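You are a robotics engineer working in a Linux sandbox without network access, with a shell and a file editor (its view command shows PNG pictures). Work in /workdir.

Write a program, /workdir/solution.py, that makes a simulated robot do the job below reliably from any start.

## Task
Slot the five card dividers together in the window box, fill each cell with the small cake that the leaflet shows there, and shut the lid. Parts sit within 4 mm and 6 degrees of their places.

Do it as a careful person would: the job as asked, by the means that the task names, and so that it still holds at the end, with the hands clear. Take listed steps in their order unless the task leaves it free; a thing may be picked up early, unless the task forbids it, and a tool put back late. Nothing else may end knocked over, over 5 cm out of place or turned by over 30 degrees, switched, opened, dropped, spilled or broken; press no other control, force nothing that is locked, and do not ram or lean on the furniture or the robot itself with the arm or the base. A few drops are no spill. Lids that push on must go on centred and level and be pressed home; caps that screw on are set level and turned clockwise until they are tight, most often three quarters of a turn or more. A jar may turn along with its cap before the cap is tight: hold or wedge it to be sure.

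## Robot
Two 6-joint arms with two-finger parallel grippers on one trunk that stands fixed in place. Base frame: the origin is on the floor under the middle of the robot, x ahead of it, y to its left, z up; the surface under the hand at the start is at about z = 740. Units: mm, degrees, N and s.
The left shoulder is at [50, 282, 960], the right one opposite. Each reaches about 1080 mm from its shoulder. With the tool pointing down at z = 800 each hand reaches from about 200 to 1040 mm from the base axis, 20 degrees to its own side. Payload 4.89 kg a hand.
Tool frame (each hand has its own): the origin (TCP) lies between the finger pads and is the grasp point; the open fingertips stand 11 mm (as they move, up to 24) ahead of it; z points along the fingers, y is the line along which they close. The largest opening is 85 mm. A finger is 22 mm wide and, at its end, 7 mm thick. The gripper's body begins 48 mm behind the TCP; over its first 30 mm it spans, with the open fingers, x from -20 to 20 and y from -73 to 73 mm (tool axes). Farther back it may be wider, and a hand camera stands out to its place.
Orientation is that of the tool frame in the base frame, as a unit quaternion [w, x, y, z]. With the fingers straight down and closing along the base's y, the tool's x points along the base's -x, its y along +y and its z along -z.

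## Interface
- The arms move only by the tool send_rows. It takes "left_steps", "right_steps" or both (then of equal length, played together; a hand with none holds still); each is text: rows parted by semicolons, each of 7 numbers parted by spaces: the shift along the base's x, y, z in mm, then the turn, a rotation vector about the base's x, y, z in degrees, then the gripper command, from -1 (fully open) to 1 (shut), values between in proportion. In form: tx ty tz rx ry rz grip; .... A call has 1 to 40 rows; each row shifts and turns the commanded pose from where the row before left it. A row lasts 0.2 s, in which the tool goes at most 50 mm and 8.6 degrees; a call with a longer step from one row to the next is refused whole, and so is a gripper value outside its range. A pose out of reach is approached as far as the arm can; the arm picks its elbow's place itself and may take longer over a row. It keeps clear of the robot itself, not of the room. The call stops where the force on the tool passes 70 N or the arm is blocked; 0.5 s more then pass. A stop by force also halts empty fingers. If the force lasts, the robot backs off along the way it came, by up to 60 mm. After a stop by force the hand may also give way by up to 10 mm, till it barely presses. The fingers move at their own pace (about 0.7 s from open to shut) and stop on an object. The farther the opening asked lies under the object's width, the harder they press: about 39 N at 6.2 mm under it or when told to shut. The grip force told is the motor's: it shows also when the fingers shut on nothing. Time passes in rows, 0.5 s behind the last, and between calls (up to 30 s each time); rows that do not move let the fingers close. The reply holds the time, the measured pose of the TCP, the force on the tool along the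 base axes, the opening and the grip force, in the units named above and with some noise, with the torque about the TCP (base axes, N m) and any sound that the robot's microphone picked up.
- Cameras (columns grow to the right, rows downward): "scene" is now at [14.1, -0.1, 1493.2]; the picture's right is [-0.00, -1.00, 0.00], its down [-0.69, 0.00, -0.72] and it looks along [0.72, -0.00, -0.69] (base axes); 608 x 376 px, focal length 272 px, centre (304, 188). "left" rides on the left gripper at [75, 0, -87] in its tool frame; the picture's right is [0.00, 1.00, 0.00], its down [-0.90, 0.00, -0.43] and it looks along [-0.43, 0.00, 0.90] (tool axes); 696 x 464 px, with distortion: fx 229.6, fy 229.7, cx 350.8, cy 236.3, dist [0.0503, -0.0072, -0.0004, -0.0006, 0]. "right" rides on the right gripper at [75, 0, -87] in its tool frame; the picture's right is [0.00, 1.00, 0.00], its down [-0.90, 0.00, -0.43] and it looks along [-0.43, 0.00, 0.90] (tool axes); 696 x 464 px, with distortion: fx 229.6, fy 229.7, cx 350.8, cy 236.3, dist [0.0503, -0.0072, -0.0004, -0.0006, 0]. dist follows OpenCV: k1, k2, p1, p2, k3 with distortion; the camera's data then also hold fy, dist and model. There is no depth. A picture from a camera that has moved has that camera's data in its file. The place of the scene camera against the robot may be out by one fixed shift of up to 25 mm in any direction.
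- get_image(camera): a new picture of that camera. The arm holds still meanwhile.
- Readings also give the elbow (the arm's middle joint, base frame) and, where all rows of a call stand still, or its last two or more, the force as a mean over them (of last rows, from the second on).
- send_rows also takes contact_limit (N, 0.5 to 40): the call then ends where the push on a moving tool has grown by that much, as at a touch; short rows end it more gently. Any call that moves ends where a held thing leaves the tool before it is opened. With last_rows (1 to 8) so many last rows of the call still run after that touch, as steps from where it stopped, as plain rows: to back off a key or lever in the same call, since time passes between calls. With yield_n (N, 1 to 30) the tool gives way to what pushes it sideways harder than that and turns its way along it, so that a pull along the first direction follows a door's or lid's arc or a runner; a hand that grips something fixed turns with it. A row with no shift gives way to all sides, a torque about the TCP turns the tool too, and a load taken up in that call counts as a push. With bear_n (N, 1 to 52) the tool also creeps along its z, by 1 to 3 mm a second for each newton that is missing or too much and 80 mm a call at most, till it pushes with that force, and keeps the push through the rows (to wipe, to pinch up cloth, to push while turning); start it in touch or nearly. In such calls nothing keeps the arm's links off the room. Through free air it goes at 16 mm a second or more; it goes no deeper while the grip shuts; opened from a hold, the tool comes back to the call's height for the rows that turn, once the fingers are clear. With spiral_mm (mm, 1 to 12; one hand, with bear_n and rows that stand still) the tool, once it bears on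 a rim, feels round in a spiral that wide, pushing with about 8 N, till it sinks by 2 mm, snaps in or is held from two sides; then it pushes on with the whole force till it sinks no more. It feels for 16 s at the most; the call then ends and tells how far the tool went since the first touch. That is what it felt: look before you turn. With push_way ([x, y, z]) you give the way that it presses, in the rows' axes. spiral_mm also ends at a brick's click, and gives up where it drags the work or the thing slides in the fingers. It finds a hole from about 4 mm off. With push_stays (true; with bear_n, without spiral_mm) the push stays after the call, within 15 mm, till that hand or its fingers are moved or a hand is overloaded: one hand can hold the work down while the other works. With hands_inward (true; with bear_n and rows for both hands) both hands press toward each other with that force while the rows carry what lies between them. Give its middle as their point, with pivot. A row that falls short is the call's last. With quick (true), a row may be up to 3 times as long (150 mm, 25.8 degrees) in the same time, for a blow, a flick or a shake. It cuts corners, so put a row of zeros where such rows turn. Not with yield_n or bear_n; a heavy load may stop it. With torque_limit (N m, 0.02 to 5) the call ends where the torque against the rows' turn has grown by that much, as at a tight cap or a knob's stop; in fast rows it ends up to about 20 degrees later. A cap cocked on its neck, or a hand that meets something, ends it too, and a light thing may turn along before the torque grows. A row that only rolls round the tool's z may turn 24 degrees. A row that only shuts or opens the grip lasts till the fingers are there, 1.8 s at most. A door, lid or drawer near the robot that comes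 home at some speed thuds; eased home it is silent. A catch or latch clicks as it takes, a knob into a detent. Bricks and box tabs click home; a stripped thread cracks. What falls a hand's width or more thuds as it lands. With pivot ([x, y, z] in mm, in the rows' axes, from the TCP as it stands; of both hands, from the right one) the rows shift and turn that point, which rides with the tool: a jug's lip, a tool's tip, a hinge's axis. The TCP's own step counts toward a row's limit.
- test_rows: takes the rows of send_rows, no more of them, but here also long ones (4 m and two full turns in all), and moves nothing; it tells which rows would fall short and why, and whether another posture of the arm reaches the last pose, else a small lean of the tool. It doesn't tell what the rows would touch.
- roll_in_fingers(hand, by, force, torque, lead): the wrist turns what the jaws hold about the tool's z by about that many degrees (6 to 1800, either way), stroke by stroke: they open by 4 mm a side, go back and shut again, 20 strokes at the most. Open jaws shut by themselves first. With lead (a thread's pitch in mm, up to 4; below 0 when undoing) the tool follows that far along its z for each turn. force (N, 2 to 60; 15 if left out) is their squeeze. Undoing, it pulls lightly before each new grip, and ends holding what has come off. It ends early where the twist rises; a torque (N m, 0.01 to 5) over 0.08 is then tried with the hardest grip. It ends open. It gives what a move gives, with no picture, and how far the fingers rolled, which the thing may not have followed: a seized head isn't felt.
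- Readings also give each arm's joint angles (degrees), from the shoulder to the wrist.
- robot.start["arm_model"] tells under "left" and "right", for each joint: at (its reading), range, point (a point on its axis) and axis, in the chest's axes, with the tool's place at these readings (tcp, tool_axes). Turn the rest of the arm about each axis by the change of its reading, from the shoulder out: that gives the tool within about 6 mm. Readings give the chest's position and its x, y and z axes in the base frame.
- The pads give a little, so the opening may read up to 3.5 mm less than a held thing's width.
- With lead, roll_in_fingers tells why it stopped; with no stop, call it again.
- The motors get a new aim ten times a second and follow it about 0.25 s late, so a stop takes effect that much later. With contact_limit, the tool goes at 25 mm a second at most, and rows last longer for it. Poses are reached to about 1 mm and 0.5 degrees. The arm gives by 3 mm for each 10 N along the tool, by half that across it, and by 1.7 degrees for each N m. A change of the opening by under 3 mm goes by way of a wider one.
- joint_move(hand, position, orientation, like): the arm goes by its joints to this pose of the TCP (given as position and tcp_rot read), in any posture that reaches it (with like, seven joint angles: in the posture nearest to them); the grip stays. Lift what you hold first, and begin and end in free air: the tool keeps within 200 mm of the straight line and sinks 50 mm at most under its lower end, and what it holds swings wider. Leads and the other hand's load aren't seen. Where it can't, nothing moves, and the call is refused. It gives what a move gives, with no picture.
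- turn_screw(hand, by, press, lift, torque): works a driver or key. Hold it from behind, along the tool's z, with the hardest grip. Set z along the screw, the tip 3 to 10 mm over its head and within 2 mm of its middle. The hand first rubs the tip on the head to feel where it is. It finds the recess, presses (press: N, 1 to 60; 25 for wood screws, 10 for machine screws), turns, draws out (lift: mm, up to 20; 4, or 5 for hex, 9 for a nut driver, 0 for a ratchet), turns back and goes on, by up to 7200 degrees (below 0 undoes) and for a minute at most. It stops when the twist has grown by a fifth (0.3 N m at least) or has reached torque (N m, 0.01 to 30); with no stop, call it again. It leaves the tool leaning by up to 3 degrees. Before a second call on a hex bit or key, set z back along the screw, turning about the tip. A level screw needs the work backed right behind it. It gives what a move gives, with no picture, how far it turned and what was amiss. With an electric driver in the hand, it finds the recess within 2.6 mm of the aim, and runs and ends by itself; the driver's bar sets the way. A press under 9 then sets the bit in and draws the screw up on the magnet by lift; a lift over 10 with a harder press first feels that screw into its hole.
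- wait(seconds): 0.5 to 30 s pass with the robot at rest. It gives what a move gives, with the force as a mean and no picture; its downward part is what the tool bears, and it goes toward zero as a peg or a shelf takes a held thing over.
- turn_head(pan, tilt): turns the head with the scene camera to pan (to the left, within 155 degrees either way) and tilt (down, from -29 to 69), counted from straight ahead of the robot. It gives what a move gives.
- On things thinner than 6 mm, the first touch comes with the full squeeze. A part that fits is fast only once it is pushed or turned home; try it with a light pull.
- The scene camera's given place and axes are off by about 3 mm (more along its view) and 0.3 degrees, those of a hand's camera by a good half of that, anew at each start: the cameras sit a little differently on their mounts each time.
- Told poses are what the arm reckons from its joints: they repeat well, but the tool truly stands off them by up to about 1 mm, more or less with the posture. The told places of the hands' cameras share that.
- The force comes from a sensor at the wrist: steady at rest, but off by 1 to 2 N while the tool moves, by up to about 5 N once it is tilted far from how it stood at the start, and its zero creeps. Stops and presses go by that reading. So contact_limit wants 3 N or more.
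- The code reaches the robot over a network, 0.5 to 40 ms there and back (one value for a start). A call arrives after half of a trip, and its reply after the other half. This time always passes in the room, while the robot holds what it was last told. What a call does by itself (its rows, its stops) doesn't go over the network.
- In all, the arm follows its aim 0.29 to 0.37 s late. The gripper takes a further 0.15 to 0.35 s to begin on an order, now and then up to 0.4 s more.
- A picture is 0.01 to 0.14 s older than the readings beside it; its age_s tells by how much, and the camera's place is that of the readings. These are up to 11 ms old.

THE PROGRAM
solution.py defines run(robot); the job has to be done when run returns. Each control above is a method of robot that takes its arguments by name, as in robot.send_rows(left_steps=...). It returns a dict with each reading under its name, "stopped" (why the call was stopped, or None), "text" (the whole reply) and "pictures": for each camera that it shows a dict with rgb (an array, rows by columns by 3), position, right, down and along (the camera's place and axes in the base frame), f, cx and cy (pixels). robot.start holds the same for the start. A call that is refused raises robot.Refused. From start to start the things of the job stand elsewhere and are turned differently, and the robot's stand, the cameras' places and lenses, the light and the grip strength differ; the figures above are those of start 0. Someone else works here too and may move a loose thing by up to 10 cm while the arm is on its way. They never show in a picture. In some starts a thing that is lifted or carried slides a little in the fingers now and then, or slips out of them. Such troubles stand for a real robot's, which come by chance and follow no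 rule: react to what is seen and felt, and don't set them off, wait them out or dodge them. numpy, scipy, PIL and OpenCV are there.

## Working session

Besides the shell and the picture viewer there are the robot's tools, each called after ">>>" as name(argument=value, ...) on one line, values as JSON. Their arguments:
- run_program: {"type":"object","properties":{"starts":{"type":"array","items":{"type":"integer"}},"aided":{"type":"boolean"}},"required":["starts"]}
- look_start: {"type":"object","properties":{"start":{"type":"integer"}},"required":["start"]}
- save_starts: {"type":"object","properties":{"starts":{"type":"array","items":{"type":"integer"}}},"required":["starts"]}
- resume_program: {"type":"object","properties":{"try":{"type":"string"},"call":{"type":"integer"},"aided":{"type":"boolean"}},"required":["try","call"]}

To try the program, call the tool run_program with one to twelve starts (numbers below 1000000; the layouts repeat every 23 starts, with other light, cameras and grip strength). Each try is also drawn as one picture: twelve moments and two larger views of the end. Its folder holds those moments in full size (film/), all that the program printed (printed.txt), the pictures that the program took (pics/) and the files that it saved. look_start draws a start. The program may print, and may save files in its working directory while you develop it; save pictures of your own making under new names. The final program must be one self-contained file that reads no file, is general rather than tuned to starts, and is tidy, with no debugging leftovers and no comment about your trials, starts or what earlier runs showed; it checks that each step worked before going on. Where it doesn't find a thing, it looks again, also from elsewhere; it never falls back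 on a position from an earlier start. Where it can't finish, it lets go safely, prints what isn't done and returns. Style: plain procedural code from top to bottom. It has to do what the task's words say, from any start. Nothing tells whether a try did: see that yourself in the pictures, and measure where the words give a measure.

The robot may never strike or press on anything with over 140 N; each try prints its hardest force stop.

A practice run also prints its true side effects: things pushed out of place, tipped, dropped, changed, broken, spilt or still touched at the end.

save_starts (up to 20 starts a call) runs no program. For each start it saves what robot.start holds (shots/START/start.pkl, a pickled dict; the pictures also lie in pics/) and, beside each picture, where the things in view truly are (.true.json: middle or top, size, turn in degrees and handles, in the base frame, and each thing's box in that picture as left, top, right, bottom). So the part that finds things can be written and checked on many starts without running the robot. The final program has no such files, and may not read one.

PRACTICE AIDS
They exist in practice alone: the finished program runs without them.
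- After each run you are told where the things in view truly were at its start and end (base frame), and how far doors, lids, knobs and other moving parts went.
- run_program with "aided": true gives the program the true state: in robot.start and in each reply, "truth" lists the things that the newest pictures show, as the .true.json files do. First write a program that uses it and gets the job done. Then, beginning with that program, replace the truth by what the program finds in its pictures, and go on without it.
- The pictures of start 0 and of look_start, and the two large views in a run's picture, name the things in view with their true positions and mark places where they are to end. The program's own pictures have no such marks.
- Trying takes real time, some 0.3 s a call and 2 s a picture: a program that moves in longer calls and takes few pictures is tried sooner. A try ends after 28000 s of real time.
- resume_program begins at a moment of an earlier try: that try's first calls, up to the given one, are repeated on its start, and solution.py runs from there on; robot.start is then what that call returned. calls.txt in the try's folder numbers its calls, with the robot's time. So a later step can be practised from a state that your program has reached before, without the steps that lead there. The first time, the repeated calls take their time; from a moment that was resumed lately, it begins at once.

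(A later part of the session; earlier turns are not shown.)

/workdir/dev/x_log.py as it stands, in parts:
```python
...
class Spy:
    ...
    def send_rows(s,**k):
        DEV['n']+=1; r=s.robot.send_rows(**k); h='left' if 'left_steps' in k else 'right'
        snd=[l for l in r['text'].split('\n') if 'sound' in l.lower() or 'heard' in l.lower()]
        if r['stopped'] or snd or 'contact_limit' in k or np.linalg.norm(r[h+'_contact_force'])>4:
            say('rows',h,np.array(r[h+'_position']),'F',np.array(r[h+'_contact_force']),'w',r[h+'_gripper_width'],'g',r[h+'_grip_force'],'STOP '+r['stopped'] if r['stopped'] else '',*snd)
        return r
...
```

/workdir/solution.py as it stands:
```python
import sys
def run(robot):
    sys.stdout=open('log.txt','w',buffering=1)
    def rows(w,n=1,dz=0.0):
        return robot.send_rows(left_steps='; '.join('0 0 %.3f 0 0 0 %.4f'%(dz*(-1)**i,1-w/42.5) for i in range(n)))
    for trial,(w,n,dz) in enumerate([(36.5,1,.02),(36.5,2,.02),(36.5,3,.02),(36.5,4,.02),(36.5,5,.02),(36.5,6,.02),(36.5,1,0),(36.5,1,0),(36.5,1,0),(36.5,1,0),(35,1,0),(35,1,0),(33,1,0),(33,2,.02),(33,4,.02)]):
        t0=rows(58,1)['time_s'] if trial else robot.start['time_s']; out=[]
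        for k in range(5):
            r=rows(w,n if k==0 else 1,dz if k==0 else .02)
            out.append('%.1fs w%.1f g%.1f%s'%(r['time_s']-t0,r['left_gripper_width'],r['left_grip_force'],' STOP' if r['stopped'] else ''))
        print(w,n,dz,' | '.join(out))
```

>>> resume_program(try="015_start55", call=256)

```text
start 55: the program ran to its end; ended at 525 s after 89 calls; force stops 0; side effects: kue putu1 broken; kue putu1 is still touched; picture: runs/017_start55/film.png
truly, at the start (base frame, mm): window box middle [866.0, -20.0, 775.0], turned -90.0 degrees; long divider middle [788.0, -210.0, 766.0], turned 0.0 degrees; short divider middle [713.0, -248.0, 766.0], turned 0.0 degrees; short divider middle [713.0, -286.0, 766.0], turned 0.0 degrees; short divider middle [713.0, -324.0, 766.0], turned 0.0 degrees; short divider middle [713.0, -362.0, 766.0], turned 0.0 degrees; steamed cake middle [681.0, 308.0, 771.0], turned 154.0 degrees; steamed cake middle [637.0, 7.0, 771.0], turned -41.0 degrees; sesame ball middle [882.0, -434.0, 759.0], turned -140.0 degrees; sesame ball middle [729.0, 87.0, 771.0], turned 53.0 degrees; coconut cake middle [940.0, 317.0, 771.0], turned -136.0 degrees; coconut cake middle [665.0, -131.0, 771.0], turned -25.0 degrees; chocolate cake middle [673.0, 204.0, 771.0], turned -104.0 degrees; chocolate cake middle [758.0, 183.0, 771.0], turned 166.0 degrees; yam cake middle [917.0, -270.0, 771.0], turned 8.0 degrees; yam cake middle [742.0, -77.0, 771.0], turned 164.0 degrees
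truly, at the end (base frame, mm): window box middle [814.0, -4.0, 775.0], turned -110.0 degrees; long divider middle [814.0, -4.0, 769.0], turned 70.0 degrees; short divider middle [844.0, 80.0, 769.0], turned -21.0 degrees; short divider middle [824.0, 24.0, 769.0], turned -19.0 degrees; short divider middle [804.0, -32.0, 769.0], turned -20.0 degrees; short divider middle [784.0, -89.0, 769.0], turned -20.0 degrees; steamed cake middle [826.0, 120.0, 774.0], turned -16.0 degrees; sesame ball middle [806.0, 64.0, 774.0], turned -115.0 degrees; coconut cake middle [843.0, -14.0, 774.0], turned -111.0 degrees; coconut cake middle [665.0, -131.0, 771.0], turned -26.0 degrees; chocolate cake middle [673.0, 204.0, 771.0], turned -104.0 degrees; chocolate cake middle [758.0, 183.0, 771.0], turned 166.0 degrees; yam cake middle [917.0, -270.0, 771.0], turned 8.0 degrees; yam cake middle [656.0, 118.0, 771.0], turned 165.0 degrees; small cake board middle [788.0, -20.0, 751.0], turned -90.0 degrees; window box lid middle [918.0, -41.0, 860.0], turned to 129.4 degrees (shut 0.0, open 125.0)
truly, parts that move: window box lid turns from 0 (shut) to 125 (open) degrees: 129.4 at the start, 129.4 to 129.4 on the way, 129.4 at the end
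```

```bash
cd /workdir && cat runs/017_start55/log.txt
```

```text
36.5 1 0.02 2.2s w33.1 g19.7 | 3.0s w37.2 g3.7 STOP | 3.9s w36.8 g1.1 | 4.7s w36.8 g1.8 | 5.5s w36.8 g1.7
36.5 2 0.02 1.4s w36.8 g1.2 | 2.3s w37.2 g1.3 | 3.1s w37.2 g1.5 | 3.9s w37.2 g0.6 | 4.8s w37.2 g1.3
36.5 3 0.02 3.3s w37.2 g1.0 STOP | 4.1s w37.2 g0.7 | 5.0s w37.2 g1.1 | 5.8s w37.2 g1.1 | 6.6s w37.2 g0.9
36.5 4 0.02 2.0s w36.4 g1.1 | 2.9s w36.4 g1.0 | 3.7s w36.4 g1.0 | 4.5s w36.4 g1.2 | 5.4s w36.4 g1.5
36.5 5 0.02 2.1s w36.8 g0.6 | 2.9s w36.8 g1.2 | 3.7s w36.8 g1.0 | 4.6s w36.8 g0.9 | 5.4s w36.8 g1.1
36.5 6 0.02 2.2s w37.2 g1.2 | 3.0s w37.2 g1.0 | 3.9s w37.2 g1.3 | 4.7s w37.2 g0.7 | 5.6s w37.2 g0.9
36.5 1 0 2.1s w36.8 g1.1 STOP | 3.0s w36.8 g1.1 | 3.8s w36.8 g0.7 | 4.6s w36.8 g1.0 | 5.5s w36.8 g0.7
36.5 1 0 1.3s w36.8 g1.1 | 2.1s w37.2 g1.2 | 2.9s w37.2 g0.9 | 3.8s w37.2 g1.1 | 4.6s w37.2 g0.4
36.5 1 0 2.1s w36.8 g0.9 STOP | 3.0s w36.8 g1.1 | 3.8s w36.8 g1.2 | 4.6s w36.8 g0.9 | 5.5s w36.8 g1.2
36.5 1 0 1.3s w36.8 g1.0 | 2.1s w36.8 g1.3 | 2.9s w36.8 g1.3 | 3.8s w36.8 g0.6 | 4.6s w36.8 g1.3
35 1 0 1.2s w35.6 g2.2 | 2.0s w35.6 g1.7 | 2.9s w35.6 g1.5 | 3.7s w35.6 g2.0 | 4.6s w35.6 g1.4
35 1 0 1.2s w36.0 g1.6 | 2.4s w38.4 g0.0 STOP | 3.2s w35.6 g1.3 | 4.0s w36.0 g1.7 | 4.9s w36.0 g1.2
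33 1 0 1.5s w34.1 g3.1 | 2.3s w34.1 g3.1 | 3.1s w34.1 g3.3 | 4.0s w34.1 g3.2 | 4.8s w34.1 g2.9
33 2 0.02 2.8s w34.5 g2.6 STOP | 3.6s w34.5 g3.1 | 4.5s w34.5 g3.0 | 5.3s w34.5 g2.4 | 6.2s w34.5 g2.3
33 4 0.02 2.0s w34.5 g2.8 | 2.9s w34.5 g3.1 | 3.7s w34.5 g2.3 | 4.6s w34.5 g3.2 | 5.4s w34.5 g3.2
```

```bash
cd /workdir && for r in 003_start1 004_start9 005_start9 006_start9 007_start9; do echo "== $r"; grep -E "^(grip [0-9.]+ ->|STOP|tip|====|cake|[a-z]+ (cake|ball))" runs/$r/printed.txt | sed -E 's/STOP stopped.*left the tool.*/LEFT/; s/ F \[.*//; s/^grip //; s/ t [0-9.]+//; s/ -> />/' | tr '\n' ';' | cut -c1-2600; echo; done; sed -n 8,26p runs/005_start9/solution.py
```

```text
== 003_start1

== 004_start9

== 005_start9
tip 30;42.0>42.3 0.0;41.2>41.7 0.0;40.4>40.5 0.0;39.6>40.5 0.1;38.8>38.4 0.0;38.0>38.4 0.0;37.2>37.5 0.5;36.4>36.3 0.4;35.6>36.9 0.1;34.8>34.8 0.5;34.0>34.8 0.9;33.2>33.3 0.8;32.4>33.3 0.5;31.6>31.5 0.6;30.8>31.5 0.9;30.0>30.3 0.5;LEFT;29.2>30.0 1.4;28.4>27.3 1.1;27.6>27.3 1.0;26.8>27.3 1.2;26.0>26.7 2.0;LEFT;25.2>25.2 0.2;24.4>25.2 0.0;23.6>23.1 0.1;22.8>23.1 0.0;22.0>21.9 0.0;21.2>21.3 0.2;20.4>20.4 0.2;56>56.4 0.0;tip 24;45.0>45.3 0.1;44.2>45.3 0.0;43.4>43.2 0.1;42.6>43.2 0.0;41.8>42.3 0.0;41.0>41.7 0.0;40.2>40.8 1.1;39.4>39.9 1.1;LEFT;38.6>39.3 3.4;56>56.1 0.1;tip 16;45.0>45.3 0.0;44.2>45.3 0.1;43.4>43.2 0.1;42.6>43.2 0.1;41.8>56.7 1.3;41.0>41.1 1.2;40.2>41.1 1.3;LEFT;39.4>39.9 1.7;LEFT;38.6>38.4 1.6;37.8>38.4 1.7;LEFT;37.0>38.1 2.4;36.2>36.3 2.6;35.4>36.3 1.9;34.6>35.7 2.7;LEFT;33.8>34.5 1.6;LEFT;33.0>33.6 1.6;LEFT;32.2>34.8 8.8;56>56.7 0.0;tip 6;45.0>44.7 0.0;44.2>44.7 0.0;43.4>43.5 0.1;42.6>43.5 0.1;41.8>41.7 0.0;41.0>41.7 0.0;40.2>40.5 0.1;39.4>39.6 0.0;38.6>39.6 0.0;37.8>37.5 0.0;37.0>37.5 0.0;36.2>36.9 0.0;35.4>36.0 0.9;LEFT;34.6>35.1 0.6;33.8>34.5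 1.2;33.0>33.6 1.0;LEFT;32.2>32.7 1.2;31.4>32.1 1.7;30.6>31.5 1.9;LEFT;29.8>30.3 2.6;LEFT;29.0>30.0 1.7;LEFT;28.2>29.7 2.6;27.4>28.5 3.5;56>56.1 0.0;tip 30;42.0>42.0 0.0;41.2>42.0 0.0;40.4>40.8 0.0;39.6>39.9 0.1;38.8>39.3 0.1;38.0>38.4 0.2;37.2>37.5 0.1;36.4>36.3 0.0;35.6>36.3 0.4;34.8>25.2 0.8;34.0>34.8 1.1;LEFT;33.2>33.6 1.7;32.4>33.6 1.1;31.6>31.5 1.0;30.8>31.5 0.8;30.0>30.3 2.4;LEFT;29.2>29.7 0.8;28.4>28.8 0.8;27.6>28.5 2.4;LEFT;26.8>27.6 1.6;LEFT;26.0>26.1 1.2;25.2>26.1 0.7;24.4>24.3 0.5;23.6>24.3 0.5;22.8>23.7 1.6;22.0>22.8 4.9;56>56.7 0.0;tip 24;45.0>44.7 0.1;44.2>44.7 0.1;43.4>43.5 0.0;42.6>42.9 0.1;41.8>42.9 0.2;41.0>40.8 0.2;40.2>40.8 0.0;LEFT;39.4>39.9 1.3;LEFT;38.6>39.9 1.9;LEFT;37.8>39.3 3.9;56>56.1 0.0;tip 16;45.0>44.7 0.0;44.2>44.7 0.1;43.4>44.1 0.2;42.6>42.9 0.0;41.8>42.9 0.1;41.0>41.1 0.8;40.2>41.1 1.1;39.4>39.6 1.1;38.6>39.6 0.5;LEFT;37.8>38.4 1.1;37.0>37.5 0.7;LEFT;36.2>36.9 1.0;LEFT;35.4>36.0 1.7;34.6>36.0 1.4;LEFT;33.8>34.8 2.1;LEFT;33.0>34.8 5.0;56>56.4 0.1;tip 6;45.0>45.3 0.1;44.2>44.4 0.0;43.4>44.4 0.1;42.6>42.3 0.1;41.8>42.3 0.0;41.0>41.7 0.0;40.2>54.9 0.1;39.4>39.9 0.0;38.6>38.7 0.0;37.8>38.1 0.0;37.0>38.1 0.0;36.2>36.3 0.1;35.4>36.0 0.4;LEFT;34.6>35.1 0.4;LEFT;33.8>34.5 0.9;LEFT;33.0>33.6 1.0;LEFT;32.2>33.3 1.8;LEFT;31.4>32.7 6.7;56>56.4 0.1;tip 30;42.0>42.3 0.1;41.2>41.7 0.1;40.4>40.5 0.1;39.6>40.5 0.1;38.8>38.7 0.1;38.0>38.7 0.1;37.2>36.9 0.3;36.4>36.9 0.3;35.6>36.3 0.2;34.8>34.5 0.9;34.0>34.5 1.1;33.2>33.9 0.4;32.4>32.1 0.9;31.6>32.4 1.2;30.8>31.2 1.3;30.0>30.3 0.7;29.2>3

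== 006_start9
===== steam 0 [681. 308. 771.] 40 16;LEFT;40>40.8 0.9;40>40.8 0.5;40>40.8 0.7;40>40.8 0.2;50>49.5 0.0;===== steam 1 [637.   7. 771.] 37 16;37>37.5 2.5;37>37.5 2.5;37>37.5 2.4;37>37.5 2.7;50>50.4 0.2;===== sesame 1 [729.  87. 771.] 38 16;LEFT;38>52.5 0.1;38>38.7 1.6;38>38.7 1.6;38>38.7 2.0;50>50.4 0.0;===== choco 0 [673. 204. 771.] 39 16;LEFT;39>39.3 1.2;39>39.3 1.7;39>39.3 1.4;39>39.3 1.5;50>50.1 0.0;===== choco 1 [758. 183. 771.] 35 16;35>36.3 3.5;35>36.3 3.3;35>36.3 3.3;35>36.3 3.2;50>50.1 0.0;===== cocon 1 [ 665. -131.  771.] 36 16;36>37.2 3.0;36>37.5 3.4;36>37.5 2.6;36>37.5 3.1;50>50.1 0.1;===== yam 1 [742. -77. 771.] 38 22;38>38.4 1.6;38>38.4 1.2;38>38.4 2.1;38>38.4 1.3;50>50.4 0.1;===== sesame 0 [ 882. -434.  759.] 33 16;33>35.7 5.5;33>35.7 5.9;33>35.7 5.7;33>35.7 5.4;50>50.1 0.1;===== yam 0 [ 917. -270.  771.] 39.5 22;LEFT;39.5>40.5 3.1;39.5>39.9 0.8;39.5>39.9 1.0;39.5>39.9 1.4;50>50.1 0.1;===== box;0>2.4 33.7;20>20.1 0.2;

== 007_start9
===== 0;0>2.4 33.1;0>2.4 33.6;14>14.1 0.1;===== 1;0>2.4 33.6;0>2.4 32.6;STOP stopped in row 4 (right hand): the force on the tool changed by as much as was asked; the commanded pose now lies on the row's line, as far along as the tool got;14>14.1 0.0;===== 2;0>2.4 33.3;0>2.4 33.0;STOP stopped in row 3 (right hand): the force on the tool changed by as much as was asked; the commanded pose now lies on the row's line, as far along as the tool got;14>14.1 0.1;===== 3;0>2.4 33.1;0>2.4 33.4;STOP stopped in row 3 (right hand): the force on the tool changed by as much as was asked; the commanded pose now lies on the row's line, as far along as the tool got;14>14.1 0.2;

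        h='left' if name in('choc','steam','sesame') else 'right'
        S['truth']=robot.start['truth']
        c=np.array(things(name)[idx]['centre']); print(name,c)
        move(h,c+[0,0,120],DOWN,70)
        move(h,c+[0,0,70],DOWN,70)
        shot(h)
        c=np.array(min(things(name),key=lambda t:np.linalg.norm(t['centre']-c))['centre']); print(name,c)
        move(h,c+[0,0,70],DOWN,60)
        for tip in (30,24,16,6):
            move(h,c+[0,0,-19+tip+22],DOWN,56,step=10)
            print('tip',tip)
            for w in np.arange(45 if tip<29 else 42,20,-0.8):
                r=grip(h,w)
                if r[h+'_grip_force']>3: break
            if tip==16: shot(h)
            grip(h,56)
        move(h,c+[0,0,200],DOWN,70)
        shot(h); print(things(name))
        move(h,[650,300 if h=='left' else -300,1000])grep: runs/003_start1/printed.txt: No such file or directory
```

```bash
cd /workdir && cat > dev/x_t1.py <<'E'
import sys
def run(robot):
    sys.stdout=open('log.txt','w',buffering=1)
    def rows(w,n=1,dz=0.0):
        return robot.send_rows(left_steps='; '.join('%.3f 0 0 0 0 0 %.4f'%(dz*(-1)**i,1-w/42.5) for i in range(n)))
    # rows that really move, so that the call does not wait for the fingers
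    t0=robot.start['time_s']; out=[]
    for k in range(6):
        r=rows(36.5,1,0.6*(-1)**k)
        out.append('%.1fs w%.1f g%.1f%s'%(r['time_s']-t0,r['left_gripper_width'],r['left_grip_force'],' STOP' if r['stopped'] else ''))
    print(' | '.join(out))
    for trial in range(14):
        t0=rows(58,1)['time_s']; out=[]
        for k in range(5):
            r=rows(36.5,1+trial%4 if k==0 else 1,0.6*(-1)**k)
            out.append('%.1fs w%.1f g%.1f%s'%(r['time_s']-t0,r['left_gripper_width'],r['left_grip_force'],' STOP' if r['stopped'] else ''))
        print(' | '.join(out))
E
cp dev/x_t1.py solution.py
```

```text
(no output)
```

>>> resume_program(try="015_start55", call=256)

```text
start 55: the program ran to its end; ended at 525 s after 90 calls; force stops 0; side effects: kue putu1 broken; kue putu1 is still touched; picture: runs/018_start55/film.png
truly, at the start (base frame, mm): window box middle [866.0, -20.0, 775.0], turned -90.0 degrees; long divider middle [788.0, -210.0, 766.0], turned 0.0 degrees; short divider middle [713.0, -248.0, 766.0], turned 0.0 degrees; short divider middle [713.0, -286.0, 766.0], turned 0.0 degrees; short divider middle [713.0, -324.0, 766.0], turned 0.0 degrees; short divider middle [713.0, -362.0, 766.0], turned 0.0 degrees; steamed cake middle [681.0, 308.0, 771.0], turned 154.0 degrees; steamed cake middle [637.0, 7.0, 771.0], turned -41.0 degrees; sesame ball middle [882.0, -434.0, 759.0], turned -140.0 degrees; sesame ball middle [729.0, 87.0, 771.0], turned 53.0 degrees; coconut cake middle [940.0, 317.0, 771.0], turned -136.0 degrees; coconut cake middle [665.0, -131.0, 771.0], turned -25.0 degrees; chocolate cake middle [673.0, 204.0, 771.0], turned -104.0 degrees; chocolate cake middle [758.0, 183.0, 771.0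], turned 166.0 degrees; yam cake middle [917.0, -270.0, 771.0], turned 8.0 degrees; yam cake middle [742.0, -77.0, 771.0], turned 164.0 degrees
truly, at the end (base frame, mm): window box middle [814.0, -4.0, 775.0], turned -110.0 degrees; long divider middle [814.0, -4.0, 769.0], turned 70.0 degrees; short divider middle [844.0, 80.0, 769.0], turned -21.0 degrees; short divider middle [824.0, 24.0, 769.0], turned -19.0 degrees; short divider middle [804.0, -32.0, 769.0], turned -20.0 degrees; short divider middle [784.0, -89.0, 769.0], turned -20.0 degrees; steamed cake middle [826.0, 120.0, 774.0], turned -16.0 degrees; sesame ball middle [806.0, 64.0, 774.0], turned -115.0 degrees; sesame ball middle [863.0, 43.0, 774.0], turned 80.0 degrees; coconut cake middle [843.0, -14.0, 774.0], turned -111.0 degrees; coconut cake middle [672.0, -131.0, 771.0], turned -27.0 degrees; chocolate cake middle [673.0, 204.0, 771.0], turned -104.0 degrees; chocolate cake middle [758.0, 183.0, 771.0], turned 166.0 degrees; yam cake middle [917.0, -270.0, 771.0], turned 8.0 degrees; yam cake middle [656.0, 118.0, 771.0], turned 165.0 degrees; small cake board middle [788.0, -20.0, 751.0], turned -90.0 degrees
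```

```bash
cd /workdir && cat runs/018_start55/log.txt
```

```text
2.2s w33.1 g19.9 | 3.0s w37.2 g4.0 STOP | 3.9s w36.8 g1.4 | 4.7s w36.8 g1.6 | 5.5s w36.8 g1.6 | 6.4s w36.8 g1.9
1.3s w37.2 g1.3 | 2.1s w37.2 g1.4 | 2.9s w37.2 g1.3 | 3.8s w37.2 g1.4 | 4.6s w37.2 g0.8
2.2s w36.0 g15.2 | 3.3s w37.6 g1.2 STOP | 4.1s w37.2 g0.9 | 4.9s w37.2 g0.7 | 5.8s w37.2 g0.9
1.9s w36.8 g1.3 | 2.7s w36.8 g1.0 | 3.5s w36.8 g1.1 | 4.4s w36.8 g1.3 | 5.2s w36.8 g1.2
1.8s w36.8 g1.2 | 2.6s w36.8 g0.3 | 3.5s w36.8 g1.2 | 4.3s w36.8 g1.0 | 5.2s w36.8 g1.0
2.0s w46.4 g3.4 | 2.8s w37.2 g1.6 STOP | 3.6s w36.8 g0.7 | 4.4s w36.8 g1.0 | 5.3s w36.8 g1.0
2.5s w37.6 g3.6 STOP | 3.3s w36.8 g1.0 | 4.2s w36.8 g1.2 | 5.0s w36.8 g0.7 | 5.8s w36.8 g1.0
1.8s w37.2 g1.3 | 2.7s w37.2 g0.4 | 3.5s w37.2 g0.5 | 4.4s w37.2 g1.4 | 5.2s w37.2 g0.5
2.2s w31.2 g0.1 STOP | 3.0s w36.8 g0.9 | 3.9s w36.4 g0.7 | 4.7s w36.4 g0.3 | 5.6s w36.4 g1.1
1.4s w36.8 g1.1 | 2.3s w36.8 g0.5 | 3.1s w36.8 g1.0 | 4.0s w36.8 g0.2 | 4.8s w36.8 g0.7
1.5s w36.8 g0.2 | 2.3s w36.8 g0.7 | 3.2s w36.8 g0.6 | 4.0s w36.8 g0.2 | 4.8s w36.8 g0.7
2.4s w37.6 g0.4 STOP | 3.3s w37.2 g0.6 | 4.1s w37.2 g0.7 | 5.0s w37.2 g0.8 | 5.8s w37.2 g0.3
1.8s w36.4 g0.9 | 2.6s w36.4 g1.0 | 3.5s w36.4 g0.9 | 4.3s w36.4 g1.0 | 5.1s w36.4 g0.0
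1.4s w36.8 g0.2 | 2.3s w36.8 g0.0 | 3.1s w36.8 g0.6 | 4.0s w36.8 g0.5 | 4.8s w36.8 g0.3
1.5s w36.8 g0.5 | 2.3s w36.8 g0.9 | 3.2s w36.8 g0.8 | 4.0s w36.8 g0.0 | 4.8s w36.8 g0.4
```

```bash
cd /workdir && ls -la . dev && wc -l dev/p*.py
```

```text
.:
total 36
drwxr-xr-x  7 agent agent 4096 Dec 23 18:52 .
drwxr-xr-x 22 root  root  4096 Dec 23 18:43 ..
drwxr-xr-x  3 agent agent 4096 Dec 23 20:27 dev
drwxr-xr-x  2 agent agent 4096 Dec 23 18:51 pics
drwxr-xr-x 25 agent agent 4096 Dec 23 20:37 runs
drwxr-xr-x 25 agent agent 4096 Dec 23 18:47 shots
-rw-r--r--  1 agent agent  880 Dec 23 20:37 solution.py
drwxr-xr-x  3 agent agent 4096 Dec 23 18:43 start0

dev:
total 168
drwxr-xr-x 3 agent agent  4096 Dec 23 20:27 .
drwxr-xr-x 7 agent agent  4096 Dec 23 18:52 ..
drwxr-xr-x 2 agent agent  4096 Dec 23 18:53 __pycache__
-rw-r--r-- 1 agent agent  1944 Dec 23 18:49 base0.py
-rw-r--r-- 1 agent agent  2954 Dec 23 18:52 base1.py
-rw-r--r-- 1 agent agent   256 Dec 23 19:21 build.py
-rw-r--r-- 1 agent agent   936 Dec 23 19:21 devtools.py
-rw-r--r-- 1 agent agent  1078 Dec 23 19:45 e_cakes.py
-rw-r--r-- 1 agent agent  2588 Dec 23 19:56 e_plan.py
-rw-r--r-- 1 agent agent  1983 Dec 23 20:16 off.py
-rw-r--r-- 1 agent agent  1178 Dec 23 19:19 p0_head.py
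-rw-r--r-- 1 agent agent  5236 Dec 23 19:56 p1_geom.py
-rw-r--r-- 1 agent agent  5946 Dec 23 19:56 p2_clear.py
-rw-r--r-- 1 agent agent  7002 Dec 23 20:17 p3_move.py
-rw-r--r-- 1 agent agent  8507 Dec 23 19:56 p4_see.py
-rw-r--r-- 1 agent agent  9049 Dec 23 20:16 p5_find.py
-rw-r--r-- 1 agent agent 10701 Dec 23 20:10 p6_cakes.py
-rw-r--r-- 1 agent agent 18498 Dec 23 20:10 p7_plan.py
-rw-r--r-- 1 agent agent  6122 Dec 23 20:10 p8_look.py
-rw-r--r-- 1 agent agent 12042 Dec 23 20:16 p9_act.py
-rw-r--r-- 1 agent agent  2239 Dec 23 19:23 vt.py
-rw-r--r-- 1 agent agent  2025 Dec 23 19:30 x_collect.py
-rw-r--r-- 1 agent agent   871 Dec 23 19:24 x_geom.py
-rw-r--r-- 1 agent agent  4343 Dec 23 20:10 x_log.py
-rw-r--r-- 1 agent agent   880 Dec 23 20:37 x_t1.py
   30 dev/p0_head.py
  120 dev/p1_geom.py
  116 dev/p2_clear.py
  167 dev/p3_move.py
  154 dev/p4_see.py
  165 dev/p5_find.py
  207 dev/p6_cakes.py
  328 dev/p7_plan.py
  139 dev/p8_look.py
  297 dev/p9_act.py
 1723 total
```

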